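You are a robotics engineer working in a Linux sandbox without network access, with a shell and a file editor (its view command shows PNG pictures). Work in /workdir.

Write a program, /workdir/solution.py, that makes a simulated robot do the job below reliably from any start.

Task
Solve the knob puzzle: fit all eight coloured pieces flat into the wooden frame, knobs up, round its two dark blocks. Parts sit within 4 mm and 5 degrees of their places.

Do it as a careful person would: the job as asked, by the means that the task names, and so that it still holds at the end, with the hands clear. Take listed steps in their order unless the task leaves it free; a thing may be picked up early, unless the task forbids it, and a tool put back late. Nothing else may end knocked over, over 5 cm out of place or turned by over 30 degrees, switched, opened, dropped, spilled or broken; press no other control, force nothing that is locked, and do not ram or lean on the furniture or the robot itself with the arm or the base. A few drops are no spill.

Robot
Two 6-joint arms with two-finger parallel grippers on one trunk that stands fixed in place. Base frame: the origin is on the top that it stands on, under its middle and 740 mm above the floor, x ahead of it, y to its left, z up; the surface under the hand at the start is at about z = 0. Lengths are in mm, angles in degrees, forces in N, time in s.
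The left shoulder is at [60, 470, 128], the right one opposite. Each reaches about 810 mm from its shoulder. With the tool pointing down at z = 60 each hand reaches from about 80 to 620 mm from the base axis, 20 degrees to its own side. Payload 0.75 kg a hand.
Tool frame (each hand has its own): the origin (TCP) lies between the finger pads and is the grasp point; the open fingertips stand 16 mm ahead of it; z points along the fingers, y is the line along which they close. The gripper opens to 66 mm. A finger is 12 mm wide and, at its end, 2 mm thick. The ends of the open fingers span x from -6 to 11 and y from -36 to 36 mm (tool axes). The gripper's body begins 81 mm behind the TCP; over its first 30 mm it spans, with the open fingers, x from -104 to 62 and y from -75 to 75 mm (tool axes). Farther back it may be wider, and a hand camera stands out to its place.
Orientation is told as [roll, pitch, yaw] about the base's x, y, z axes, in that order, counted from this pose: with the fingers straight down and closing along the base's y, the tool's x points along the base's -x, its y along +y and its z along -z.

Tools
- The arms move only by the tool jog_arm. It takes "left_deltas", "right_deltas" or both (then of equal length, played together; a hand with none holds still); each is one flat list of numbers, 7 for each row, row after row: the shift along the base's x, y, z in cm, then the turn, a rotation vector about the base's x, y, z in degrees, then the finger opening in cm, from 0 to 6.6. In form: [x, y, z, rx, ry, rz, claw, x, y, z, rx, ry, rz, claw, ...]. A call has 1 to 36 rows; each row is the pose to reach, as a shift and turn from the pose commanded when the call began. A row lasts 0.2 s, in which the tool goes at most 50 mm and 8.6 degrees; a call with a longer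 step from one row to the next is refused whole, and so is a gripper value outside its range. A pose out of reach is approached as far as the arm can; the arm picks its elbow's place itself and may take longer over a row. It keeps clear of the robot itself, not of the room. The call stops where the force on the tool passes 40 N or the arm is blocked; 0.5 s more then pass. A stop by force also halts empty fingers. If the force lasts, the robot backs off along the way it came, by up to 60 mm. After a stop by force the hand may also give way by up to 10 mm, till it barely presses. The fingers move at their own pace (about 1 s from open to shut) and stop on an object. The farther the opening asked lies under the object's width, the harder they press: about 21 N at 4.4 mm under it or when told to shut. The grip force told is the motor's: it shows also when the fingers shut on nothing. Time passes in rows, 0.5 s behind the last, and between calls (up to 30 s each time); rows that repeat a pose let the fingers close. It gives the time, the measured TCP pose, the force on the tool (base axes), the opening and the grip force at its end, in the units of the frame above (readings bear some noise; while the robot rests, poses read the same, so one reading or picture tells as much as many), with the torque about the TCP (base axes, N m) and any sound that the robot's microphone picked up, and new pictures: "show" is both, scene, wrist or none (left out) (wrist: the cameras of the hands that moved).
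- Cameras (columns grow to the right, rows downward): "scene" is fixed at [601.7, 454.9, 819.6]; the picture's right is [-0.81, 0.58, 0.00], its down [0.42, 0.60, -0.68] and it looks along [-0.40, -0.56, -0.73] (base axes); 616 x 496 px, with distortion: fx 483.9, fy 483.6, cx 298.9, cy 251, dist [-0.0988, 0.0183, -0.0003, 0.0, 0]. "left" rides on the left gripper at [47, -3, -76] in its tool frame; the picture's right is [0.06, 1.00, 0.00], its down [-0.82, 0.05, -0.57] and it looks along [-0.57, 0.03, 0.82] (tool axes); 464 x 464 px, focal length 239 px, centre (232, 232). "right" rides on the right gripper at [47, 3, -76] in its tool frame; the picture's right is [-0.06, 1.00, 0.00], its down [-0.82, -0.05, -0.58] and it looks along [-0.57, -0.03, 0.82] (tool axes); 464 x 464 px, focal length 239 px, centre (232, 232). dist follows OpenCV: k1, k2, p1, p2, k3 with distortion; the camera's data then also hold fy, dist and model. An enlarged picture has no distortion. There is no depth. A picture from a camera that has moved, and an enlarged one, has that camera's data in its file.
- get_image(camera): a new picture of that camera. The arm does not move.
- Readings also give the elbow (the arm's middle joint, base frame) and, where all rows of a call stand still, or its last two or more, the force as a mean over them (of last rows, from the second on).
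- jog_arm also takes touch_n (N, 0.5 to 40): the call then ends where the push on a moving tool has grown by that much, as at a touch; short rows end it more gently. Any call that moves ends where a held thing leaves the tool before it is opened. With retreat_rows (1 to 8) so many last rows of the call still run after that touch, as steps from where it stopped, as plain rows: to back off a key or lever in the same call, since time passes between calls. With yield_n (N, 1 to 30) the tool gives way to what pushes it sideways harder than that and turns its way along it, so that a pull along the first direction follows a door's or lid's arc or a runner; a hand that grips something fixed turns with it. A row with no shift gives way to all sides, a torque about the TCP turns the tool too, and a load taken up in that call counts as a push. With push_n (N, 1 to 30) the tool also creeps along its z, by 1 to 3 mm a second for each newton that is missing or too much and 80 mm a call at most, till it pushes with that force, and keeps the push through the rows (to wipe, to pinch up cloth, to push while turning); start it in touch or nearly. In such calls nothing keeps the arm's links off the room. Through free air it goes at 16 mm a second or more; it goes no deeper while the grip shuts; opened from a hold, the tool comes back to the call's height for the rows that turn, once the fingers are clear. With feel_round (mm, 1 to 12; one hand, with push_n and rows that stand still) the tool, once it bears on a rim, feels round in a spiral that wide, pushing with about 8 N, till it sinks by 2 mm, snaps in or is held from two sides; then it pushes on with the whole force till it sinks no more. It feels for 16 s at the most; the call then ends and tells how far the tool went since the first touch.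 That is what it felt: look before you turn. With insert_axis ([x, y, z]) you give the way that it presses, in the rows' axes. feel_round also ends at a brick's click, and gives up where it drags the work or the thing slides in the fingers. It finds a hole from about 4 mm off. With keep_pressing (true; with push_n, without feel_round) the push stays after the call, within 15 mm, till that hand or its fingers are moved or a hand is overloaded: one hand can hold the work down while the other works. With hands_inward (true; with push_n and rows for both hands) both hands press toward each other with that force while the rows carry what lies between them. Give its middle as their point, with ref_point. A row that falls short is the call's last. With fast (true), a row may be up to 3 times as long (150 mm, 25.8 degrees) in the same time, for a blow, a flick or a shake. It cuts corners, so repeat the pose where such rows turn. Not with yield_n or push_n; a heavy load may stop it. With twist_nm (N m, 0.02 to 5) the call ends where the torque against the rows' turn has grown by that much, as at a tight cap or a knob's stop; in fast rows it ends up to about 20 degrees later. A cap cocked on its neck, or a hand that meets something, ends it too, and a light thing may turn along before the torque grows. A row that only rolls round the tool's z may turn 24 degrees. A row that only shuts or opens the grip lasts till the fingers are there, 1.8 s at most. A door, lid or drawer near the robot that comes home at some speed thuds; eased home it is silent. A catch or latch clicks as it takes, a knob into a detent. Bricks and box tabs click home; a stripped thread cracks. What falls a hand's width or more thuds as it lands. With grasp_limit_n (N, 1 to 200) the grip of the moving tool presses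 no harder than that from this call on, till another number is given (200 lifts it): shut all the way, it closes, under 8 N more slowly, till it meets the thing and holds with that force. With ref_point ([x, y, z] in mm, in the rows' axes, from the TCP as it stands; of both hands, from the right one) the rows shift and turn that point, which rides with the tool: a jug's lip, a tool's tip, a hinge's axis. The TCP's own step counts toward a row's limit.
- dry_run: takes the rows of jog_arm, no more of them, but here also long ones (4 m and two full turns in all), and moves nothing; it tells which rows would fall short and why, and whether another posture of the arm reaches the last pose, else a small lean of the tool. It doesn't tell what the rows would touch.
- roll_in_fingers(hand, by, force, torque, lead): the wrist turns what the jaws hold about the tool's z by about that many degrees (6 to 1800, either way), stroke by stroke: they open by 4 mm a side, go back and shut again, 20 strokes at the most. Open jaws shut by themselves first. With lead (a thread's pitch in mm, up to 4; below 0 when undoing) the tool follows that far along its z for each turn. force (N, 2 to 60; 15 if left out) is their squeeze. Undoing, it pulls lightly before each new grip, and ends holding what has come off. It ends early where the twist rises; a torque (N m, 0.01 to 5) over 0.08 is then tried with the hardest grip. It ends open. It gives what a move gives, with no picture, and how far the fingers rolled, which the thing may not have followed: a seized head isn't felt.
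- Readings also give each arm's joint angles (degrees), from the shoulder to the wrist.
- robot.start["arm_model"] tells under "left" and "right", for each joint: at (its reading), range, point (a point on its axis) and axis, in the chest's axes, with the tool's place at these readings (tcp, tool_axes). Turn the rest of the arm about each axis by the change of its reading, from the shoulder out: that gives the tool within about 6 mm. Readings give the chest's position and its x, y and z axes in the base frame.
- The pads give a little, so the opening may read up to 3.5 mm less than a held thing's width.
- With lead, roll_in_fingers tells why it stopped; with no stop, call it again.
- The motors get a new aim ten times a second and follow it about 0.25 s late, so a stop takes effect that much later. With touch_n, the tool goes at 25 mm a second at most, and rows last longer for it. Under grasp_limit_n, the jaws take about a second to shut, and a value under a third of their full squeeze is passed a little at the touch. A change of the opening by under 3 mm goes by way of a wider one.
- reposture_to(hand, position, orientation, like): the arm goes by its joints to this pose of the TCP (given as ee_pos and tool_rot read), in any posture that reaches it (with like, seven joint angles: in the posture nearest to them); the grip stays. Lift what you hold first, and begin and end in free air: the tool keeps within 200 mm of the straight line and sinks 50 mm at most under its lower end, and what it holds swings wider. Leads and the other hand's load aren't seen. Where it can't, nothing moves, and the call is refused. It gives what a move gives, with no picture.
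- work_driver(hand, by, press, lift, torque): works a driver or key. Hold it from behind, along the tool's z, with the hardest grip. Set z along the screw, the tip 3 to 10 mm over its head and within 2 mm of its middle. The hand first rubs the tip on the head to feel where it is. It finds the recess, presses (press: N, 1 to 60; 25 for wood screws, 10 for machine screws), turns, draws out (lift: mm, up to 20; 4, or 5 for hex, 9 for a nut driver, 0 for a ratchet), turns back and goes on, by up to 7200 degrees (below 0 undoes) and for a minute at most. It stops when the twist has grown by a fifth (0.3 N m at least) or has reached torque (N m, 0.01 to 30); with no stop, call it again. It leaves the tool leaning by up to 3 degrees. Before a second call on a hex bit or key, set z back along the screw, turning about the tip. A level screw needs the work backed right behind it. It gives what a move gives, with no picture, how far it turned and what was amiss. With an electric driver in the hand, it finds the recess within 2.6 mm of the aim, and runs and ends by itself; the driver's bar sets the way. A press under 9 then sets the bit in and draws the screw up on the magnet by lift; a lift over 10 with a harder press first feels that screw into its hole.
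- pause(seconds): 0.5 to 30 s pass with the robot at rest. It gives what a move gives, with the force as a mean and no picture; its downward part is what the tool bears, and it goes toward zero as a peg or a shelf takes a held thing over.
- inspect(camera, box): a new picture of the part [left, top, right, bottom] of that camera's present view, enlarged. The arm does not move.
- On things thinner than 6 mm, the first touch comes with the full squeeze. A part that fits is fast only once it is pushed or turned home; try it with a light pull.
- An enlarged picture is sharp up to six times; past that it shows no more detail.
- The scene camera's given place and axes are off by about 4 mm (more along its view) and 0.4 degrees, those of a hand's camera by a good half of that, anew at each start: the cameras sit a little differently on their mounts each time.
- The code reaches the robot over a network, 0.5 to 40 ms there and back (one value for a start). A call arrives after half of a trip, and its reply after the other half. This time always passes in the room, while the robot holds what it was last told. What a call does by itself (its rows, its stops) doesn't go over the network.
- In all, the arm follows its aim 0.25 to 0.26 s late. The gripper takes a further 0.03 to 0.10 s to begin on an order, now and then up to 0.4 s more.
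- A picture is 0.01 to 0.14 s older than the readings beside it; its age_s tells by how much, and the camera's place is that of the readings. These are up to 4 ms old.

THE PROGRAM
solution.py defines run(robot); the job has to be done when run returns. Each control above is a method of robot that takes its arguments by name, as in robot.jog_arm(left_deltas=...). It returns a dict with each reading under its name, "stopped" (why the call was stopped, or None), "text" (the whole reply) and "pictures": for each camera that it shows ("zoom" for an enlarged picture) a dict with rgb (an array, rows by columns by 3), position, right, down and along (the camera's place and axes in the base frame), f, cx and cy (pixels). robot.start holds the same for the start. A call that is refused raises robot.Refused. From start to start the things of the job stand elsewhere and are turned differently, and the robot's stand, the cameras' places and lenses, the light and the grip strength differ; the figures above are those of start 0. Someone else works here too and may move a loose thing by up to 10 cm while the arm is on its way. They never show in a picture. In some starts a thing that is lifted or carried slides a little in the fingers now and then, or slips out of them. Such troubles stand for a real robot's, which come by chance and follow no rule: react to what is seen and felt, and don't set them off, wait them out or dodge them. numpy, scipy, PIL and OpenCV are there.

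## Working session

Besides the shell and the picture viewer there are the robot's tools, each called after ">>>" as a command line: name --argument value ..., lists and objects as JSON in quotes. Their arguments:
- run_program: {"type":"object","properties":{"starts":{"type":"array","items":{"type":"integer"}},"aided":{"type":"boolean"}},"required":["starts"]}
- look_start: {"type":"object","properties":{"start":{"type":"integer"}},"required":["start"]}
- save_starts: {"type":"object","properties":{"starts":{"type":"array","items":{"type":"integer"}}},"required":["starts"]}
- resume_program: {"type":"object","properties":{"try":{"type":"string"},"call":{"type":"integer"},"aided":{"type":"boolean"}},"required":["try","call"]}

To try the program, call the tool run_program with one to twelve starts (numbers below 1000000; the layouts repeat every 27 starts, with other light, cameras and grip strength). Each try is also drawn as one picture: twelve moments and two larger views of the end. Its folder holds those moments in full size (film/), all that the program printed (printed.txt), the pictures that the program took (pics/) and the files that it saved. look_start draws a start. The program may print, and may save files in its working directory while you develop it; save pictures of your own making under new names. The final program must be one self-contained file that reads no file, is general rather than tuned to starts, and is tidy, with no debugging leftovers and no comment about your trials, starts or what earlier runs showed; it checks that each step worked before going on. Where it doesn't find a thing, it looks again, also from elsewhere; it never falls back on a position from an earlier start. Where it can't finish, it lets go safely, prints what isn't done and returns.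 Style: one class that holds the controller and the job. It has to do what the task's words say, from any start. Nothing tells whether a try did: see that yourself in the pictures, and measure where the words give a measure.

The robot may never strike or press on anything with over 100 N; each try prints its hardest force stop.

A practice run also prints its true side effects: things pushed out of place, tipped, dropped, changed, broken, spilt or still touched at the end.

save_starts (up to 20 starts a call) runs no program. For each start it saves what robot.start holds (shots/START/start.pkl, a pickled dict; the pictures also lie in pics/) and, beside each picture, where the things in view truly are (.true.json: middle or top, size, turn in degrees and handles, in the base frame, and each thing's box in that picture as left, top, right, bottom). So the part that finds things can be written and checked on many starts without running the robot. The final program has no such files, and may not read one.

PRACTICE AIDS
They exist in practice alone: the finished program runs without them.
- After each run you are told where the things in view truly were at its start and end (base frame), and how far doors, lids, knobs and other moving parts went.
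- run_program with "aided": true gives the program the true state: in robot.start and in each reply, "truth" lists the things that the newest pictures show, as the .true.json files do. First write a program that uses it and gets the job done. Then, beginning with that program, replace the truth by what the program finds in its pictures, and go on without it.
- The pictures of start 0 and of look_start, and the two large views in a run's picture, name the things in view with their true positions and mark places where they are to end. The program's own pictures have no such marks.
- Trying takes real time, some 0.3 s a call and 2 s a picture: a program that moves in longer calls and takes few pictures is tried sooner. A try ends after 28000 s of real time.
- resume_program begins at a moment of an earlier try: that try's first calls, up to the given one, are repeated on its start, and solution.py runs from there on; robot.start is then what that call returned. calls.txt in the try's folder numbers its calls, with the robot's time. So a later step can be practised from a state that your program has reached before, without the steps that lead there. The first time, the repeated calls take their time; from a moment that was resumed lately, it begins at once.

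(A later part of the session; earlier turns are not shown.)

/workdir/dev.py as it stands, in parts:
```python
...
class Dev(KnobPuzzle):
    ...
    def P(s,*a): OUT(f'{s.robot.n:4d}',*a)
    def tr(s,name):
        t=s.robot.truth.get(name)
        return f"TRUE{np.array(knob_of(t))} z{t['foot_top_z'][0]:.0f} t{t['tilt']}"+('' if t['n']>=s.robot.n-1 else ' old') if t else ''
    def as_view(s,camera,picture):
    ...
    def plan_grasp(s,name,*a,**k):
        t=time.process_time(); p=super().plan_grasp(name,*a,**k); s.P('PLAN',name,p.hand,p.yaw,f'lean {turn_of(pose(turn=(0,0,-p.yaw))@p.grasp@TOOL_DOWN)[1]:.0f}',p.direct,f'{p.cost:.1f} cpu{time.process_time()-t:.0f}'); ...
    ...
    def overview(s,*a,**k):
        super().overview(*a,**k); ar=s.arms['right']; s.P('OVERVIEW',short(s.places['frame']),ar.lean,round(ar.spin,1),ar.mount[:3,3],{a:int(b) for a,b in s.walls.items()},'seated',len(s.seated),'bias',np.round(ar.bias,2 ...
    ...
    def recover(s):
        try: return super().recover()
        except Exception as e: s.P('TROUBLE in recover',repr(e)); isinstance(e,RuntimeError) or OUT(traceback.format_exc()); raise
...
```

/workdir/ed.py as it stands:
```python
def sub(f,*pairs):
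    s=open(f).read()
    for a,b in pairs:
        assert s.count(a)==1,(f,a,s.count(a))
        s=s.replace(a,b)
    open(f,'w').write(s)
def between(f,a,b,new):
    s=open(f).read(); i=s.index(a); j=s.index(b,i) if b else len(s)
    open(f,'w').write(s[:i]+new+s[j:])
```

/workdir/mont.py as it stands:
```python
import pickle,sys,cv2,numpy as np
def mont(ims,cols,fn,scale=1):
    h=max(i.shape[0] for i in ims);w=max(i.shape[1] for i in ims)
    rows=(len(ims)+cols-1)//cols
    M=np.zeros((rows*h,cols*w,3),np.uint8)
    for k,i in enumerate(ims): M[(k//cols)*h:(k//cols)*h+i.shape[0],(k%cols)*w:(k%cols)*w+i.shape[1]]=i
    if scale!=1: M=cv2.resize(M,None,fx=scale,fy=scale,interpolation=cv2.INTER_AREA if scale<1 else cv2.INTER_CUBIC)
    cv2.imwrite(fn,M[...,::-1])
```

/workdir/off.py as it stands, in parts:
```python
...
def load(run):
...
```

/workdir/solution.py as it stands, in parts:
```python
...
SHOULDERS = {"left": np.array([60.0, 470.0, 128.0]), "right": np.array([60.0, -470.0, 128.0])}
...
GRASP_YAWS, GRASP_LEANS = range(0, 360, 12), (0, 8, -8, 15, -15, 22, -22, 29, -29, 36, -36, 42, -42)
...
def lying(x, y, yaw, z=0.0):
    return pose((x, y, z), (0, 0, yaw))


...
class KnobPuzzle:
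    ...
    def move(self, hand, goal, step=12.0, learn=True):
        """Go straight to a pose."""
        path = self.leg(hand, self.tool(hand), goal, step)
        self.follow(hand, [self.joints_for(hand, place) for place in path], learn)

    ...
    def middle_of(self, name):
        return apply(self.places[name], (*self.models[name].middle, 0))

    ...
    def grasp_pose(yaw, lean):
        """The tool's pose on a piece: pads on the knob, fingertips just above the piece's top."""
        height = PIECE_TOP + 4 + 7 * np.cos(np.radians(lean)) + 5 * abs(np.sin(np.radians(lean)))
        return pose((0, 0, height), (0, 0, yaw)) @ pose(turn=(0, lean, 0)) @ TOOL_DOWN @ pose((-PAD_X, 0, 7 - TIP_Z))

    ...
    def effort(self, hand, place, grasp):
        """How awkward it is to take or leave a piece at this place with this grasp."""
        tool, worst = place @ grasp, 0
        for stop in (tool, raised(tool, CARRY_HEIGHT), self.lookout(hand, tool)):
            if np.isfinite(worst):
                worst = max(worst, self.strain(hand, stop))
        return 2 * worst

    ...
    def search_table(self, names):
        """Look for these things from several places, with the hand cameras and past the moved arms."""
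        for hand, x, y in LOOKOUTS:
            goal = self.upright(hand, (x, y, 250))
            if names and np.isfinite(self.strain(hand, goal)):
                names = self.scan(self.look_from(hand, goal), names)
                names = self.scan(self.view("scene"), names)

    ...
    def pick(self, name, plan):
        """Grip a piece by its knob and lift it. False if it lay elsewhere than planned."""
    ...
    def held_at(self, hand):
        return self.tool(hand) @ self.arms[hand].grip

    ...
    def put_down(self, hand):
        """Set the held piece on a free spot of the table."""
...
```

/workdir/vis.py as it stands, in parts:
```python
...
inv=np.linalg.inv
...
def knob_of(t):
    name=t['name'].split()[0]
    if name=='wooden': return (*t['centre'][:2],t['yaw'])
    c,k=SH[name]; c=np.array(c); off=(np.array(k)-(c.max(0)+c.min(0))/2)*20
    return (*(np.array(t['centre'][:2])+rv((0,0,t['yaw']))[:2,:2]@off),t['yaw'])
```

>>> run_program --starts '[216,0,41,12]' --aided true

```text
start 216: the program ran to its end; ended at 82 s after 67 calls; force stops 0; side effects: none; picture: runs/034_start216/film.png
truly, at the start (base frame, mm): wooden puzzle frame middle [273.0, -183.0, 9.0], turned 104.0 degrees; red puzzle piece middle [471.0, 20.0, 16.0], turned -92.0 degrees; blue puzzle piece middle [495.0, -422.0, 16.0], turned -67.0 degrees; yellow puzzle piece middle [368.0, -401.0, 16.0], turned -13.0 degrees; green puzzle piece middle [232.0, 118.0, 16.0], turned -21.0 degrees; orange puzzle piece middle [106.0, -352.0, 16.0], turned 16.0 degrees; pink puzzle piece middle [556.0, -97.0, 16.0], turned 57.0 degrees; purple puzzle piece middle [530.0, -284.0, 16.0], turned 131.0 degrees; white puzzle piece middle [248.0, -2.0, 16.0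], turned 16.0 degrees; brown capacitor middle [361.0, 211.0, 29.0], turned -90.0 degrees; green terminal block middle [413.0, 213.0, 20.0], turned -90.0 degrees; yellow fuse middle [361.0, 247.0, 19.0], turned -90.0 degrees; green terminal block middle [413.0, 255.0, 20.0], turned -90.0 degrees; pink parts holder middle [385.0, 255.0, 8.0], turned -90.0 degrees; blue fuse middle [361.0, 275.0, 19.0], turned -90.0 degrees; red fuse middle [361.0, 303.0, 19.0], turned -90.0 degrees
truly, at the end (base frame, mm): wooden puzzle frame middle [273.0, -183.0, 9.0], turned 104.0 degrees; red puzzle piece middle [471.0, 20.0, 16.0], turned -92.0 degrees; blue puzzle piece middle [495.0, -422.0, 16.0], turned -67.0 degrees; yellow puzzle piece middle [368.0, -401.0, 16.0], turned -13.0 degrees; green puzzle piece middle [232.0, 118.0, 16.0], turned -21.0 degrees; orange puzzle piece middle [416.0, -251.0, 16.0], turned 13.0 degrees; pink puzzle piece middle [556.0, -97.0, 16.0], turned 57.0 degrees; purple puzzle piece middle [530.0, -284.0, 16.0], turned 131.0 degrees; white puzzle piece middle [248.0, -2.0, 16.0], turned 16.0 degrees; red fuse middle [361.0, 303.0, 19.0], turned -90.0 degrees; blue fuse middle [361.0, 275.0, 19.0], turned -90.0 degrees; yellow fuse middle [361.0, 247.0, 19.0], turned -90.0 degrees; green terminal block middle [413.0, 297.0, 20.0], turned -90.0 degrees; brown capacitor middle [361.0, 211.0, 29.0], turned -90.0 degrees; pink parts holder middle [385.0, 255.0, 8.0], turned -90.0 degrees; green terminal block middle [413.0, 255.0, 20.0], turned -90.0 degrees
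seated 0 calls 67

start 0: the program ran to its end; ended at 86 s after 75 calls; force stops 0; side effects: none; picture: runs/034_start0/film.png
truly, at the start (base frame, mm): wooden puzzle frame middle [273.0, -183.0, 9.0], turned 104.0 degrees; red puzzle piece middle [471.0, 20.0, 16.0], turned -92.0 degrees; blue puzzle piece middle [495.0, -422.0, 16.0], turned -67.0 degrees; yellow puzzle piece middle [368.0, -401.0, 16.0], turned -13.0 degrees; green puzzle piece middle [232.0, 118.0, 16.0], turned -21.0 degrees; pink puzzle piece middle [556.0, -97.0, 16.0], turned 57.0 degrees; purple puzzle piece middle [530.0, -284.0, 16.0], turned 131.0 degrees; white puzzle piece middle [248.0, -2.0, 16.0], turned 16.0 degrees; brown capacitor middle [361.0, 211.0, 29.0], turned -90.0 degrees; green terminal block middle [413.0, 213.0, 20.0], turned -90.0 degrees; yellow fuse middle [361.0, 247.0, 19.0], turned -90.0 degrees; pink parts holder middle [385.0, 255.0, 8.0], turned -90.0 degrees; green terminal block middle [413.0, 255.0, 20.0], turned -90.0 degrees; blue fuse middle [361.0, 275.0, 19.0], turned -90.0 degrees; red fuse middle [361.0, 303.0, 19.0], turned -90.0 degrees; green terminal block middle [413.0, 297.0, 20.0], turned -90.0 degrees
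truly, at the end (base frame, mm): wooden puzzle frame middle [273.0, -183.0, 9.0], turned 104.0 degrees; red puzzle piece middle [471.0, 20.0, 16.0], turned -92.0 degrees; blue puzzle piece middle [495.0, -422.0, 16.0], turned -67.0 degrees; green puzzle piece middle [232.0, 118.0, 16.0], turned -21.0 degrees; orange puzzle piece middle [414.0, -284.0, 16.0], turned 14.0 degrees; pink puzzle piece middle [556.0, -97.0, 16.0], turned 57.0 degrees; purple puzzle piece middle [530.0, -284.0, 16.0], turned 131.0 degrees; white puzzle piece middle [248.0, -2.0, 16.0], turned 16.0 degrees; red fuse middle [361.0, 303.0, 19.0], turned -90.0 degrees; blue fuse middle [361.0, 275.0, 19.0], turned -90.0 degrees; yellow fuse middle [361.0, 247.0, 19.0], turned -90.0 degrees; green terminal block middle [413.0, 297.0, 20.0], turned -90.0 degrees; brown capacitor middle [361.0, 211.0, 29.0], turned -90.0 degrees; pink parts holder middle [385.0, 255.0, 8.0], turned -90.0 degrees; green terminal block middle [413.0, 255.0, 20.0], turned -90.0 degrees; green terminal block middle [413.0, 213.0, 20.0], turned -90.0 degrees
seated 0 calls 75

start 41: the program ran to its end; ended at 27 s after 32 calls; force stops 0; side effects: none; picture: runs/034_start41/film.png
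truly, at the start (base frame, mm): wooden puzzle frame middle [403.0, -288.0, 9.0], turned -36.0 degrees; red puzzle piece middle [359.0, -35.0, 16.0], turned -88.0 degrees; blue puzzle piece middle [80.0, -279.0, 16.0], turned 88.0 degrees; yellow puzzle piece middle [328.0, -610.0, 16.0], turned 10.0 degrees; green puzzle piece middle [179.0, -137.0, 16.0], turned -110.0 degrees; orange puzzle piece middle [236.0, -523.0, 16.0], turned 157.0 degrees; pink puzzle piece middle [136.0, 16.0, 16.0], turned -161.0 degrees; purple puzzle piece middle [144.0, -581.0, 16.0], turned -3.0 degrees; white puzzle piece middle [235.0, 6.0, 16.0], turned -39.0 degrees; brown capacitor middle [261.0, 111.0, 29.0], turned -90.0 degrees; green terminal block middle [313.0, 113.0, 20.0], turned -90.0 degrees; yellow fuse middle [261.0, 147.0, 19.0], turned -90.0 degrees; green terminal block middle [313.0, 155.0, 20.0], turned -90.0 degrees; pink parts holder middle [285.0, 155.0, 8.0], turned -90.0 degrees; blue fuse middle [261.0, 175.0, 19.0], turned -90.0 degrees; green terminal block middle [313.0, 197.0, 20.0], turned -90.0 degrees
truly, at the end (base frame, mm): wooden puzzle frame middle [403.0, -288.0, 9.0], turned -36.0 degrees; red puzzle piece middle [359.0, -35.0, 16.0], turned -88.0 degrees; blue puzzle piece middle [80.0, -279.0, 16.0], turned 88.0 degrees; yellow puzzle piece middle [328.0, -610.0, 16.0], turned 10.0 degrees; green puzzle piece middle [179.0, -137.0, 16.0], turned -110.0 degrees; orange puzzle piece middle [236.0, -523.0, 16.0], turned 157.0 degrees; pink puzzle piece middle [136.0, 16.0, 16.0], turned -161.0 degrees; purple puzzle piece middle [144.0, -581.0, 16.0], turned -3.0 degrees; white puzzle piece middle [235.0, 6.0, 16.0], turned -39.0 degrees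; red fuse middle [261.0, 203.0, 19.0], turned -90.0 degrees; green terminal block middle [313.0, 197.0, 20.0], turned -90.0 degrees; purple stepper driver middle [315.0, 549.0, 12.0], turned -180.0 degrees; black relay middle [235.0, 580.0, 18.0], turned -96.0 degrees; blue fuse middle [261.0, 175.0, 19.0], turned -90.0 degrees; control board leaflet middle [514.0, 390.0, 133.0], turned -90.0 degrees; yellow fuse middle [261.0, 147.0, 19.0], turned -90.0 degrees
   name,yaw,lean=('orange',60,29) if norm(s.middle_of('orange')[:2]-(106,-352))<20 else ('purple',108,-15) if s.middle_of('purple')[1]<-540 else ('orange',156,22)
                                           ~~~~~~~~~~~^^^^^^^^^^
  File "/workdir/main.py", line 740, in middle_of
    return apply(self.places[name], (*self.models[name].middle, 0))
                 ~~~~~~~~~~~^^^^^^
KeyError: 'orange'

seated 0 calls 32

start 12: the program ran to its end; ended at 82 s after 67 calls; force stops 0; side effects: none; picture: runs/034_start12/film.png
truly, at the start (base frame, mm): wooden puzzle frame middle [334.0, -268.0, 9.0], turned 19.0 degrees; red puzzle piece middle [324.0, 40.0, 16.0], turned 142.0 degrees; blue puzzle piece middle [511.0, -308.0, 16.0], turned 126.0 degrees; yellow puzzle piece middle [227.0, -437.0, 16.0], turned -165.0 degrees; green puzzle piece middle [626.0, -94.0, 16.0], turned -99.0 degrees; orange puzzle piece middle [121.0, -289.0, 16.0], turned -115.0 degrees; pink puzzle piece middle [416.0, -12.0, 16.0], turned -31.0 degrees; purple puzzle piece middle [443.0, -436.0, 16.0], turned -36.0 degrees; white puzzle piece middle [497.0, -177.0, 16.0], turned -53.0 degrees; brown capacitor middle [361.0, 211.0, 29.0], turned -90.0 degrees; green terminal block middle [413.0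, 213.0, 20.0], turned -90.0 degrees; yellow fuse middle [361.0, 247.0, 19.0], turned -90.0 degrees; green terminal block middle [413.0, 255.0, 20.0], turned -90.0 degrees; pink parts holder middle [385.0, 255.0, 8.0], turned -90.0 degrees; blue fuse middle [361.0, 275.0, 19.0], turned -90.0 degrees; red fuse middle [361.0, 303.0, 19.0], turned -90.0 degrees
truly, at the end (base frame, mm): wooden puzzle frame middle [334.0, -268.0, 9.0], turned 19.0 degrees; red puzzle piece middle [324.0, 40.0, 16.0], turned 142.0 degrees; blue puzzle piece middle [511.0, -308.0, 16.0], turned 126.0 degrees; yellow puzzle piece middle [227.0, -437.0, 16.0], turned -165.0 degrees; green puzzle piece middle [626.0, -94.0, 16.0], turned -99.0 degrees; orange puzzle piece middle [222.0, -80.0, 16.0], turned 39.0 degrees; pink puzzle piece middle [416.0, -12.0, 16.0], turned -31.0 degrees; white puzzle piece middle [497.0, -177.0, 16.0], turned -53.0 degrees; red fuse middle [361.0, 303.0, 19.0], turned -90.0 degrees; blue fuse middle [361.0, 275.0, 19.0], turned -90.0 degrees; yellow fuse middle [361.0, 247.0, 19.0], turned -90.0 degrees; green terminal block middle [413.0, 297.0, 20.0], turned -90.0 degrees; brown capacitor middle [361.0, 211.0, 29.0], turned -90.0 degrees; pink parts holder middle [385.0, 255.0, 8.0], turned -90.0 degrees; green terminal block middle [413.0, 255.0, 20.0], turned -90.0 degrees; green terminal block middle [413.0, 213.0, 20.0], turned -90.0 degrees
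seated 0 calls 67
```

```bash
cd /workdir; cp main.py solution.py; for d in runs/034_*; do echo $d; grep -E "PEEK|check_grip|Error" $d/dev.txt | cut -c1-200; done
```

```text
runs/034_start0
  53     check_grip orange [120.7 -248.5 -0.3 y15.2 t0.5] sh1.00 n57 sc56 near 1.01 t1.2 TRUE[ 129.5 -255.8   16. ] z0 t0
  55 PEEK move TRUE[ 129.5 -255.8   16. ] z21 t0 bel [121.1 -247.8 20.6 y15.1 t0.8] open 10.5 F [-1.6, 0.3, -0.1] 20.8
  57 PEEK move TRUE[ 130.5 -254.8   16. ] z55 t0 bel [121.6 -248.1 54.8 y15.4 t0.5] open 10.5 F [0.7, 1.8, -0.6] 20.9
  60 PEEK travel TRUE[ 233.6 -210.8  104. ] z61 t2 bel [223.9 -207.1 60.7 y104.0 t0.1] open 10.5 F [0.2, 0.3, -0.8] 20.9
  64 PEEK move TRUE[ 409.2 -265.6   14. ] z15 t1 bel [404.9 -260.8 13.5 y14.4 t0.2] open 10.5 F [-0.8, -0.5, -1.3] 21.2
runs/034_start12
  47     check_grip orange [142.4 -302.4 3.9 y-115.0 t0.3] sh1.00 n62 sc61 near 1.00 t0.8 TRUE[ 139.1 -298.5 -115. ] z0 t0
  49 PEEK move TRUE[ 138.1 -298.5 -115. ] z21 t0 bel [141.7 -302.8 24.9 y-114.7 t0.2] open 10.6 F [-1.2, -1.3, -0.9] 32.6
  51 PEEK move TRUE[ 139.8 -298.1 -117. ] z53 t2 bel [143.7 -303.0 59.3 y-115.1 t0.3] open 10.6 F [-0.4, -0.3, -0.4] 32.9
  55 PEEK travel TRUE[ 293.8 -228.    18. ] z54 t3 bel [299.0 -233.8 58.4 y18.9 t0.4] open 10.6 F [-1.3, -0.8, -1.1] 32.9
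  59 PEEK move TRUE[210.4 -67.5  39. ] z3 t5 bel [217.0 -72.7 13.1 y40.0 t0.3] open 10.6 F [-0.7, -1.2, 0.2] 32.8
runs/034_start216
  51     check_grip orange [-0.3 -340.7 -0.4 y23.1 t0.8] sh1.00 n59 sc56 near 1.01 t2.4 TRUE[  11.9 -347.7   24. ] z0 t0
  53 PEEK move TRUE[  11.9 -346.7   24. ] z19 t1 bel [-0.6 -339.8 19.8 y23.3 t1.2] open 10.4 F [-0.1, 0.8, -0.3] 32.9
  55 PEEK move TRUE[  14.7 -333.     1. ] z18 t53 bel [-0.0 -339.6 55.2 y23.2 t0.3] open 10.4 F [-0.7, 0.8, -2.0] 33.7
  58 PEEK travel TRUE[ 220.  -207.6   86. ] z20 t53 bel [223.5 -210.4 58.8 y104.0 t0.7] open 10.5 F [0.1, 1.2, 0.4] 33.2
  62 PEEK move TRUE[ 412. -246.    3.] z-6 t41 bel [404.4 -250.3 24.4 y15.9 t1.5] open 10.5 F [0.0, 5.4, 9.6] 33.7
  64 PEEK move TRUE[ 412.6 -245.     4. ] z-7 t38 bel [404.5 -249.2 22.8 y15.7 t1.8] open 10.5 F [0.7, 5.3, 10.4] 33.3
runs/034_start41
KeyError: 'orange'
```

```bash
cd /workdir; ls runs/034_start216/pics | grep png | tail -30 | tr '\n' ' '; ls runs/034_start216/film; cat > t39.py <<'E'
import cv2,glob
from mont import *
fs=sorted(glob.glob('runs/034_start216/pics/*_right.png'))[-6:]
print(fs)
mont([cv2.imread(f)[...,::-1] for f in fs],3,'pics/m216.png')
E
python3 t39.py
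```

```text
000_left.png 000_right.png 000_scene.png 008_scene.png 009_zoom.png 010_zoom.png 011_zoom.png 012_zoom.png 013_zoom.png 014_zoom.png 015_zoom.png 017_zoom.png 018_zoom.png 024_right.png 026_zoom.png 032_right.png 034_zoom.png 040_right.png 046_right.png 050_zoom.png 054_zoom.png 059_zoom.png 061_right.png 063_right.png 067_right.png 072_right.png 074_right.png 00_0s.png
01_7s.png
02_11s.png
03_24s.png
04_30s.png
05_38s.png
06_44s.png
07_49s.png
08_54s.png
09_73s.png
10_78s.png
11_82s.png
['runs/034_start216/pics/046_right.png', 'runs/034_start216/pics/061_right.png', 'runs/034_start216/pics/063_right.png', 'runs/034_start216/pics/067_right.png', 'runs/034_start216/pics/072_right.png', 'runs/034_start216/pics/074_right.png']
```

View /workdir/pics/m216.png

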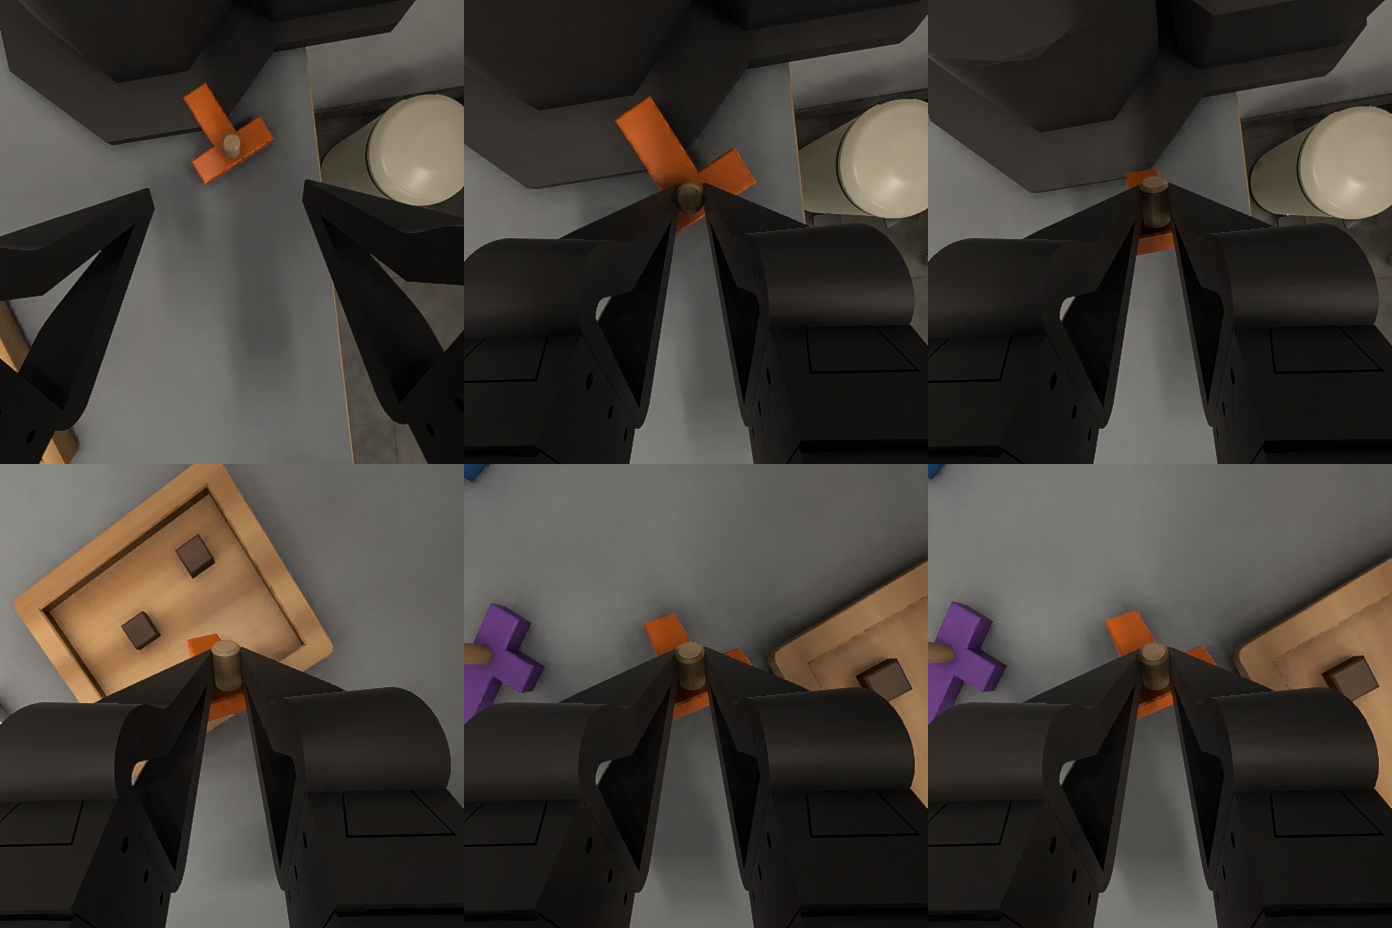

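View /workdir/runs/034_start216/film.png

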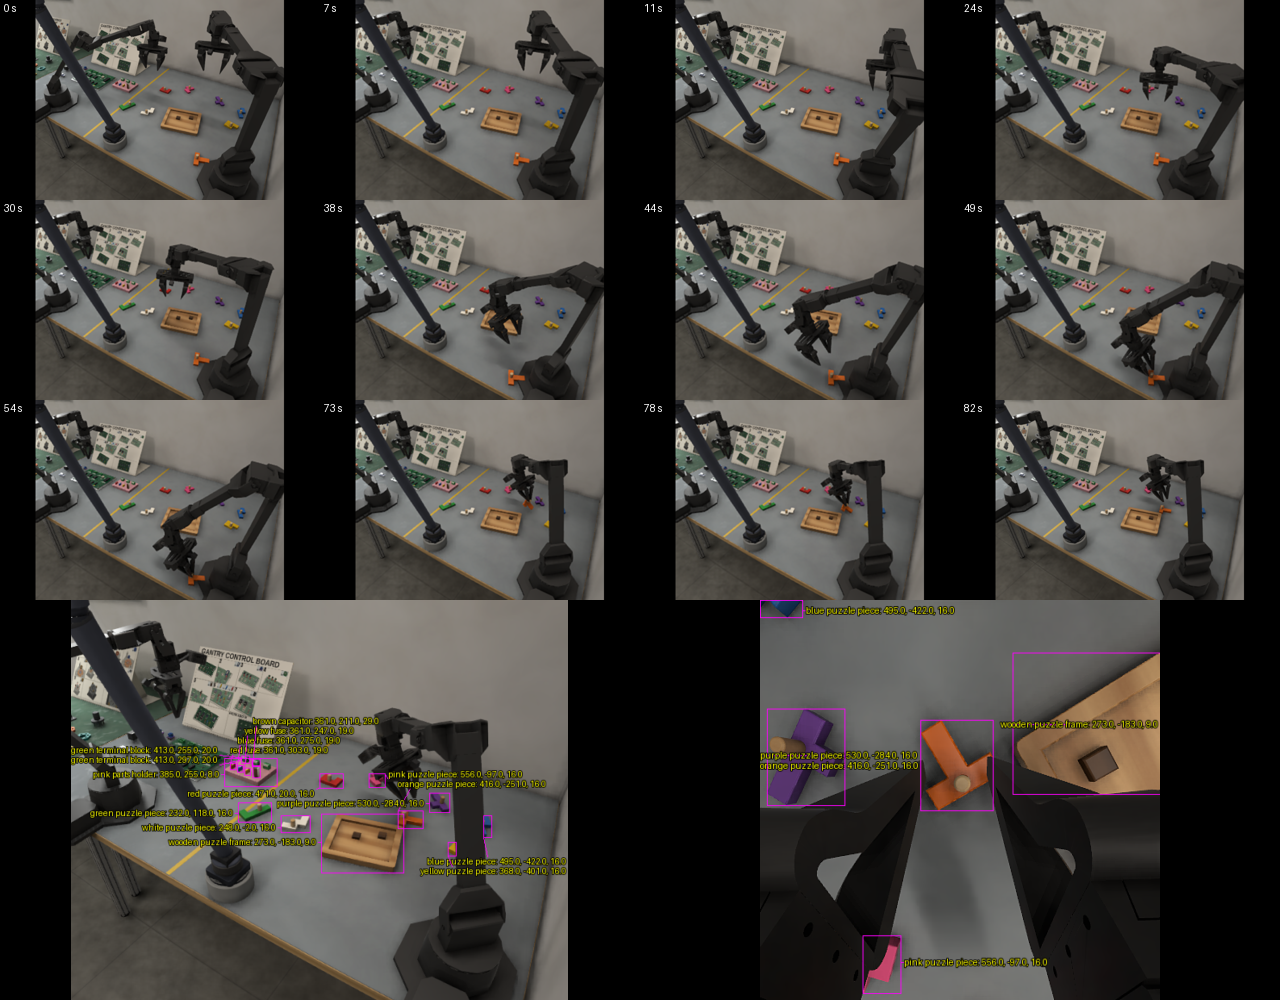

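```bash
cd /workdir
cat > exp2.py <<'E'
from dev import *
import dev
class X(Dev):
    def truth(s):
        s.robot.get_image(camera='right'); t=s.robot.truth['orange']
        return np.array(knob_of(t)),t['foot_top_z'][0],t['tilt']
    def at(s,direction,foot,height):
        return lying(*SHOULDERS['right'][:2],direction,height)@lying(foot+49.5,0,-90)
    def solve(s):
        s.recover(); s.overview(); name='orange'; arm=s.arms['right']
        for _ in range(3):
            plan=s.plan_grasp(name)
            if s.pick(name,plan): break
        s.free_spot=lambda hand: s.at(55,135,0)
        s.put_down('right')
        plan=SimpleNamespace(hand='right',yaw=90,grasp=s.grasp_pose(90,29),direct=True)
        for _ in range(3):
            if s.pick(name,plan): break
        for direction in DIRS:
            for height in (56,30,15):
                s.move('right',s.at(direction,150,56)@inv(arm.grip))
                s.move('right',s.at(direction,150,height)@inv(arm.grip))
                first=None; out=[]
                for foot in range(140,75,-6):
                    try: s.move('right',s.at(direction,foot,height)@inv(arm.grip),learn=False)
                    except RuntimeError as e: out.append(str(e)); break
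                    k,z,t=s.truth(); r=norm(k[:2]-SHOULDERS['right'][:2])-49.5; b=norm(s.held_at('right')[:2,3]-SHOULDERS['right'][:2])-49.5
                    out.append(f'{foot}:b{b:.0f} r{r:.0f} z{z:.0f} t{t}')
                    first=first or (r-foot,t)
                    if r-foot-first[0]>5 or abs(t-first[1])>3: break
                s.P('PROBE',direction,height,' | '.join(out))
                s.move('right',s.at(direction,150,height)@inv(arm.grip))
                s.move('right',s.at(direction,150,56)@inv(arm.grip))
        s.put_down('right')
DIRS=(45,70,95,25)
def run(robot): dev.run(robot,X)
E
printf "import sys\nsys.path.insert(0,'/workdir')\nfrom exp2 import run\n" > solution.py
```

```text
(no output)
```

>>> run_program --starts '[249,242]' --aided true

```text
start 249: the program ran to its end; ended at 58 s after 54 calls; force stops 0; side effects: kp orange is still touched; picture: runs/035_start249/film.png
truly, at the start (base frame, mm): wooden puzzle frame middle [365.0, -190.0, 9.0], turned -90.0 degrees; red puzzle piece middle [584.0, 56.0, 16.0], turned -84.0 degrees; blue puzzle piece middle [431.0, -508.0, 16.0], turned -157.0 degrees; yellow puzzle piece middle [267.0, -514.0, 16.0], turned 8.0 degrees; green puzzle piece middle [350.0, 7.0, 16.0], turned 25.0 degrees; orange puzzle piece middle [551.0, -190.0, 16.0], turned -77.0 degrees; pink puzzle piece middle [153.0, 76.0, 16.0], turned -118.0 degrees; purple puzzle piece middle [382.0, -371.0, 16.0], turned -73.0 degrees; white puzzle piece middle [578.0, -95.0, 16.0], turned 99.0 degrees; control board leaflet middle [614.0, 490.0, 133.0], turned -90.0 degrees; red fuse middle [361.0, 303.0, 19.0], turned -90.0 degrees; green terminal block middle [413.0, 297.0, 20.0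], turned -90.0 degrees; purple stepper driver middle [415.0, 649.0, 12.0], turned -180.0 degrees; blue fuse middle [361.0, 275.0, 19.0], turned -90.0 degrees; green terminal block middle [413.0, 255.0, 20.0], turned -90.0 degrees; black relay middle [335.0, 680.0, 18.0], turned -96.0 degrees
truly, at the end (base frame, mm): wooden puzzle frame middle [365.0, -190.0, 9.0], turned -90.0 degrees; red puzzle piece middle [584.0, 56.0, 16.0], turned -84.0 degrees; blue puzzle piece middle [431.0, -508.0, 16.0], turned -157.0 degrees; yellow puzzle piece middle [267.0, -514.0, 16.0], turned 8.0 degrees; green puzzle piece middle [350.0, 7.0, 16.0], turned 25.0 degrees; orange puzzle piece middle [220.0, -300.0, 71.0], turned -47.0 degrees; pink puzzle piece middle [153.0, 76.0, 16.0], turned -118.0 degrees; purple puzzle piece middle [382.0, -371.0, 16.0], turned -73.0 degrees; white puzzle piece middle [578.0, -95.0, 16.0], turned 99.0 degrees; red fuse middle [361.0, 303.0, 19.0], turned -90.0 degrees; blue fuse middle [361.0, 275.0, 19.0], turned -90.0 degrees; yellow fuse middle [361.0, 247.0, 19.0], turned -90.0 degrees; green terminal block middle [413.0, 297.0, 20.0], turned -90.0 degrees; pink parts holder middle [385.0, 255.0, 8.0], turned -90.0 degrees; green terminal block middle [413.0, 255.0, 20.0], turned -90.0 degrees; black relay middle [335.0, 680.0, 18.0], turned -96.0 degrees
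goal + rest)])
    ~~~~~~~~~^^^^^^^^^^^^^^^^^^^^^^^^^^^^^^^^^^^^^^^^^^^^^^^^^^^^^^^^^^^^^^^^
  File "/workdir/main.py", line 283, in send
    raise RuntimeError(f"the {hand} arm was stopped: {reply['stopped'] or 'out of reach'}")
RuntimeError: the right arm was stopped: stopped in row 17 (right hand): the arm was blocked (upper arm on something outside); the commanded pose is now the measured one

seated 0 calls 54

start 242: the program ran to its end; ended at 78 s after 61 calls; force stops 0; side effects: kp orange is still touched; picture: runs/035_start242/film.png
truly, at the start (base frame, mm): wooden puzzle frame middle [219.0, -261.0, 9.0], turned -23.0 degrees; red puzzle piece middle [311.0, -17.0, 16.0], turned -23.0 degrees; blue puzzle piece middle [264.0, -435.0, 16.0], turned -115.0 degrees; yellow puzzle piece middle [497.0, -307.0, 16.0], turned 31.0 degrees; green puzzle piece middle [361.0, 77.0, 16.0], turned -56.0 degrees; orange puzzle piece middle [511.0, -452.0, 16.0], turned -180.0 degrees; pink puzzle piece middle [409.0, -183.0, 16.0], turned -44.0 degrees; purple puzzle piece middle [376.0, -509.0, 16.0], turned -177.0 degrees; white puzzle piece middle [522.0, -65.0, 16.0], turned -26.0 degrees; control board leaflet middle [614.0, 490.0, 133.0], turned -90.0 degrees; red fuse middle [361.0, 303.0, 19.0], turned -90.0 degrees; green terminal block middle [413.0, 297.0, 20.0], turned -90.0 degrees; purple stepper driver middle [415.0, 649.0, 12.0], turned -180.0 degrees; blue fuse middle [361.0, 275.0, 19.0], turned -90.0 degrees; green terminal block middle [413.0, 255.0, 20.0], turned -90.0 degrees; black relay middle [335.0, 680.0, 18.0], turned -96.0 degrees
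truly, at the end (base frame, mm): wooden puzzle frame middle [219.0, -261.0, 9.0], turned -23.0 degrees; red puzzle piece middle [311.0, -17.0, 16.0], turned -23.0 degrees; blue puzzle piece middle [264.0, -435.0, 16.0], turned -115.0 degrees; yellow puzzle piece middle [497.0, -307.0, 16.0], turned 31.0 degrees; green puzzle piece middle [361.0, 77.0, 16.0], turned -56.0 degrees; orange puzzle piece middle [186.0, -353.0, 66.0], turned -44.0 degrees; pink puzzle piece middle [409.0, -183.0, 16.0], turned -44.0 degrees; purple puzzle piece middle [376.0, -509.0, 16.0], turned -177.0 degrees; white puzzle piece middle [522.0, -65.0, 16.0], turned -26.0 degrees; red fuse middle [361.0, 303.0, 19.0], turned -90.0 degrees; blue fuse middle [361.0, 275.0, 19.0], turned -90.0 degrees; yellow fuse middle [361.0, 247.0, 19.0], turned -90.0 degrees; green terminal block middle [413.0, 297.0, 20.0], turned -90.0 degrees; brown capacitor middle [361.0, 211.0, 29.0], turned -90.0 degrees; pink parts holder middle [385.0, 255.0, 8.0], turned -90.0 degrees; green terminal block middle [413.0, 255.0, 20.0], turned -90.0 degrees
goal + rest)])
    ~~~~~~~~~^^^^^^^^^^^^^^^^^^^^^^^^^^^^^^^^^^^^^^^^^^^^^^^^^^^^^^^^^^^^^^^^
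  File "/workdir/main.py", line 283, in send
    raise RuntimeError(f"the {hand} arm was stopped: {reply['stopped'] or 'out of reach'}")
RuntimeError: the right arm was stopped: stopped in row 27 (right hand): the arm was blocked (upper arm on something outside); the commanded pose is now the measured one

seated 0 calls 61
```

```bash
cd /workdir; cp main.py solution.py; for d in runs/035_*; do echo $d; grep -E "PROBE|Error" $d/dev.txt | cut -c1-300; done
```

```text
runs/035_start242
    raise RuntimeError(f"the {hand} arm was stopped: {reply['stopped'] or 'out of reach'}")
RuntimeError: the right arm was stopped: stopped in row 27 (right hand): the arm was blocked (upper arm on something outside); the commanded pose is now the measured one
runs/035_start249
    raise RuntimeError(f"the {hand} arm was stopped: {reply['stopped'] or 'out of reach'}")
RuntimeError: the right arm was stopped: stopped in row 17 (right hand): the arm was blocked (upper arm on something outside); the commanded pose is now the measured one
```

```bash
cd /workdir; cat > t40.py <<'E'
import json,glob,numpy as np
for s in range(27):
    T={}
    for f in glob.glob(f'shots/{s}/**/*.true.json',recursive=True):
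        J=json.load(open(f)); J=J if isinstance(J,list) else J.get('things',J.get('truth'))
        for t in J: T[t['name']]=t
    h=[t for n,t in T.items() if 'yellow fuse' in n or 'red fuse' in n or 'leaflet' in n]
    k='middle' if 'middle' in h[0] else list(h[0])[1]
    near=[]
    for n,t in T.items():
        if 'puzzle' in n:
            d=np.array(t[k][:2])-(60,-470)
            if np.hypot(*d)<(300 if 'frame' in n else 250): near.append(f"{n.split()[0]}:{np.hypot(*d):.0f}@{np.degrees(np.arctan2(d[1],d[0])):.0f}")
    o=T.get('orange puzzle piece')
    print(s,h[0]['name'][:8],h[0][k][:2],near,o and o[k][:2])
E
python3 t40.py
```

```text
0 yellow f [361.0, 247.0] [] None
1 control  [614.0, 490.0] ['wooden:290@63', 'purple:186@-11'] [338.0, -244.0]
2 control  [614.0, 390.0] ['red:194@47', 'purple:166@-42'] [413.0, -84.0]
3 yellow f [361.0, 247.0] ['orange:238@28', 'purple:187@-11'] [270.0, -359.0]
4 control  [614.0, 490.0] ['green:230@57'] [515.0, -293.0]
5 yellow f [311.0, 247.0] ['orange:157@63', 'purple:212@31'] [131.0, -330.0]
6 yellow f [361.0, 247.0] ['yellow:211@-12'] [551.0, -190.0]
7 yellow f [361.0, 247.0] ['purple:167@72'] [211.0, -179.0]
8 yellow f [361.0, 247.0] ['blue:209@-4', 'orange:230@57'] [187.0, -278.0]
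9 yellow f [311.0, 247.0] ['blue:218@94'] [214.0, -175.0]
10 yellow f [361.0, 247.0] ['yellow:239@8', 'purple:183@32'] [318.0, -282.0]
11 yellow f [361.0, 247.0] ['orange:238@41'] [240.0, -314.0]
12 yellow f [361.0, 247.0] ['yellow:170@11', 'orange:191@71'] [121.0, -289.0]
13 yellow f [361.0, 247.0] [] [119.0, -182.0]
14 control  [514.0, 390.0] ['blue:192@84', 'orange:184@-17', 'purple:139@-53'] [236.0, -523.0]
15 yellow f [361.0, 247.0] ['orange:206@-6'] [265.0, -490.0]
16 yellow f [361.0, 247.0] ['orange:205@7'] [263.0, -445.0]
17 yellow f [361.0, 247.0] ['orange:146@25'] [193.0, -409.0]
18 control  [514.0, 490.0] ['yellow:243@69', 'orange:201@-5', 'purple:195@34'] [260.0, -489.0]
19 yellow f [261.0, 247.0] ['blue:213@-9', 'orange:188@36'] [213.0, -360.0]
20 yellow f [361.0, 247.0] ['blue:197@52'] [381.0, -369.0]
21 control  [614.0, 440.0] ['purple:171@15'] [501.0, -492.0]
22 control  [614.0, 490.0] ['blue:188@32'] [628.0, -324.0]
23 control  [514.0, 490.0] ['blue:224@74', 'yellow:248@24', 'orange:164@1'] [224.0, -468.0]
24 control  [614.0, 490.0] ['blue:184@21', 'purple:246@-8'] [525.0, -366.0]
25 yellow f [361.0, 247.0] ['purple:196@24'] [342.0, -389.0]
26 control  [614.0, 490.0] ['wooden:263@53', 'blue:206@10'] [511.0, -452.0]
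```

```bash
cd /workdir; python3 - <<'E'
from ed import *
sub('exp2.py',("        for _ in range(3):\n            plan=s.plan_grasp(name)\n            if s.pick(name,plan): break\n        s.free_spot=lambda hand: s.at(55,135,0)\n",
"""        s.search_table([name] if name not in s.places else [])
        two=s.middle_of('frame')[0]<370; spot=s.at(3 if two else 30,160,0); DIRS=(0,-15,18,80) if two else (45,20,62)
        for _ in range(3):
            c,yaw,lean=min((s.effort('right',s.places[name],s.grasp_pose(y,l))+s.effort('right',spot,s.grasp_pose(y,l))+abs(l)/10,y,l) for y in GRASP_YAWS for l in GRASP_LEANS)
            if s.pick(name,SimpleNamespace(hand='right',yaw=yaw,grasp=s.grasp_pose(yaw,lean),direct=True)): break
        s.free_spot=lambda hand: spot
"""),("DIRS=(45,70,95,25)\n",""),("for height in (56,30,15):","for height in (56,35,22,10) if direction<70 else (56,):"))
E
printf "import sys\nsys.path.insert(0,'/workdir')\nfrom exp2 import run\n" > solution.py
```

```text
(no output)
```

>>> run_program --starts '[14,245]' --aided true

```text
start 14: the program ran to its end; ended at 398 s after 392 calls; force stops 0; side effects: none; picture: runs/036_start14/film.png
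truly, at the start (base frame, mm): wooden puzzle frame middle [403.0, -288.0, 9.0], turned -36.0 degrees; red puzzle piece middle [359.0, -35.0, 16.0], turned -88.0 degrees; blue puzzle piece middle [80.0, -279.0, 16.0], turned 88.0 degrees; yellow puzzle piece middle [328.0, -610.0, 16.0], turned 10.0 degrees; green puzzle piece middle [179.0, -137.0, 16.0], turned -110.0 degrees; orange puzzle piece middle [236.0, -523.0, 16.0], turned 157.0 degrees; pink puzzle piece middle [136.0, 16.0, 16.0], turned -161.0 degrees; purple puzzle piece middle [144.0, -581.0, 16.0], turned -3.0 degrees; white puzzle piece middle [235.0, 6.0, 16.0], turned -39.0 degrees; control board leaflet middle [514.0, 390.0, 133.0], turned -90.0 degrees; purple stepper driver middle [315.0, 549.0, 12.0], turned -180.0 degrees; purple stepper driver middle [315.0, 607.0, 12.0], turned 95.0 degrees; purple stepper driver middle [315.0, 665.0, 12.0], turned -86.0 degrees; pink parts holder middle [285.0, 155.0, 8.0], turned -90.0 degrees; green terminal block middle [313.0, 113.0, 20.0], turned -90.0 degrees; brown capacitor middle [261.0, 111.0, 29.0], turned -90.0 degrees
truly, at the end (base frame, mm): wooden puzzle frame middle [403.0, -288.0, 9.0], turned -36.0 degrees; red puzzle piece middle [359.0, -35.0, 16.0], turned -88.0 degrees; blue puzzle piece middle [80.0, -279.0, 16.0], turned 88.0 degrees; green puzzle piece middle [179.0, -137.0, 16.0], turned -110.0 degrees; orange puzzle piece middle [251.0, -384.0, 16.0], turned 5.0 degrees; purple puzzle piece middle [144.0, -581.0, 16.0], turned -3.0 degrees; purple stepper driver middle [315.0, 549.0, 12.0], turned -180.0 degrees; control board leaflet middle [514.0, 390.0, 133.0], turned -90.0 degrees; green terminal block middle [313.0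, 155.0, 20.0], turned -90.0 degrees; pink parts holder middle [285.0, 155.0, 8.0], turned -90.0 degrees; purple stepper driver middle [315.0, 607.0, 12.0], turned 95.0 degrees; green terminal block middle [313.0, 113.0, 20.0], turned -90.0 degrees; purple stepper driver middle [315.0, 665.0, 12.0], turned -86.0 degrees
seated 0 calls 392

start 245: the program ran to its end; ended at 411 s after 416 calls; force stops 0; side effects: none; picture: runs/036_start245/film.png
truly, at the start (base frame, mm): wooden puzzle frame middle [345.0, -352.0, 9.0], turned 102.0 degrees; red puzzle piece middle [192.0, -328.0, 16.0], turned 140.0 degrees; blue puzzle piece middle [493.0, -186.0, 16.0], turned -24.0 degrees; yellow puzzle piece middle [585.0, -407.0, 16.0], turned -108.0 degrees; green puzzle piece middle [143.0, 0.0, 16.0], turned 67.0 degrees; orange puzzle piece middle [413.0, -84.0, 16.0], turned 119.0 degrees; pink puzzle piece middle [244.0, -184.0, 16.0], turned -12.0 degrees; purple puzzle piece middle [183.0, -581.0, 16.0], turned -65.0 degrees; white puzzle piece middle [290.0, -11.0, 16.0], turned -117.0 degrees; purple stepper driver middle [415.0, 549.0, 12.0], turned -180.0 degrees; black relay middle [335.0, 580.0, 18.0], turned -96.0 degrees; purple stepper driver middle [415.0, 607.0, 12.0], turned 95.0 degrees; control board leaflet middle [614.0, 390.0, 133.0], turned -90.0 degrees; black relay middle [335.0, 655.0, 18.0], turned 2.0 degrees; purple stepper driver middle [415.0, 665.0, 12.0], turned -86.0 degrees; red fuse middle [361.0, 203.0, 19.0], turned -90.0 degrees
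truly, at the end (base frame, mm): wooden puzzle frame middle [346.0, -352.0, 9.0], turned 102.0 degrees; red puzzle piece middle [192.0, -328.0, 16.0], turned 140.0 degrees; blue puzzle piece middle [493.0, -186.0, 16.0], turned -24.0 degrees; yellow puzzle piece middle [585.0, -407.0, 16.0], turned -108.0 degrees; green puzzle piece middle [143.0, 0.0, 16.0], turned 67.0 degrees; orange puzzle piece middle [266.0, -446.0, 24.0], turned -153.0 degrees; pink puzzle piece middle [244.0, -184.0, 16.0], turned -12.0 degrees; purple puzzle piece middle [183.0, -581.0, 16.0], turned -65.0 degrees; white puzzle piece middle [290.0, -11.0, 16.0], turned -117.0 degrees; red fuse middle [361.0, 203.0, 19.0], turned -90.0 degrees; black relay middle [335.0, 580.0, 18.0], turned -96.0 degrees; blue fuse middle [361.0, 175.0, 19.0], turned -90.0 degrees; green terminal block middle [413.0, 197.0, 20.0], turned -90.0 degrees; purple stepper driver middle [415.0, 549.0, 12.0], turned -180.0 degrees; yellow fuse middle [361.0, 147.0, 19.0], turned -90.0 degrees; pink parts holder middle [385.0, 155.0, 8.0], turned -90.0 degrees
seated 0 calls 416
```

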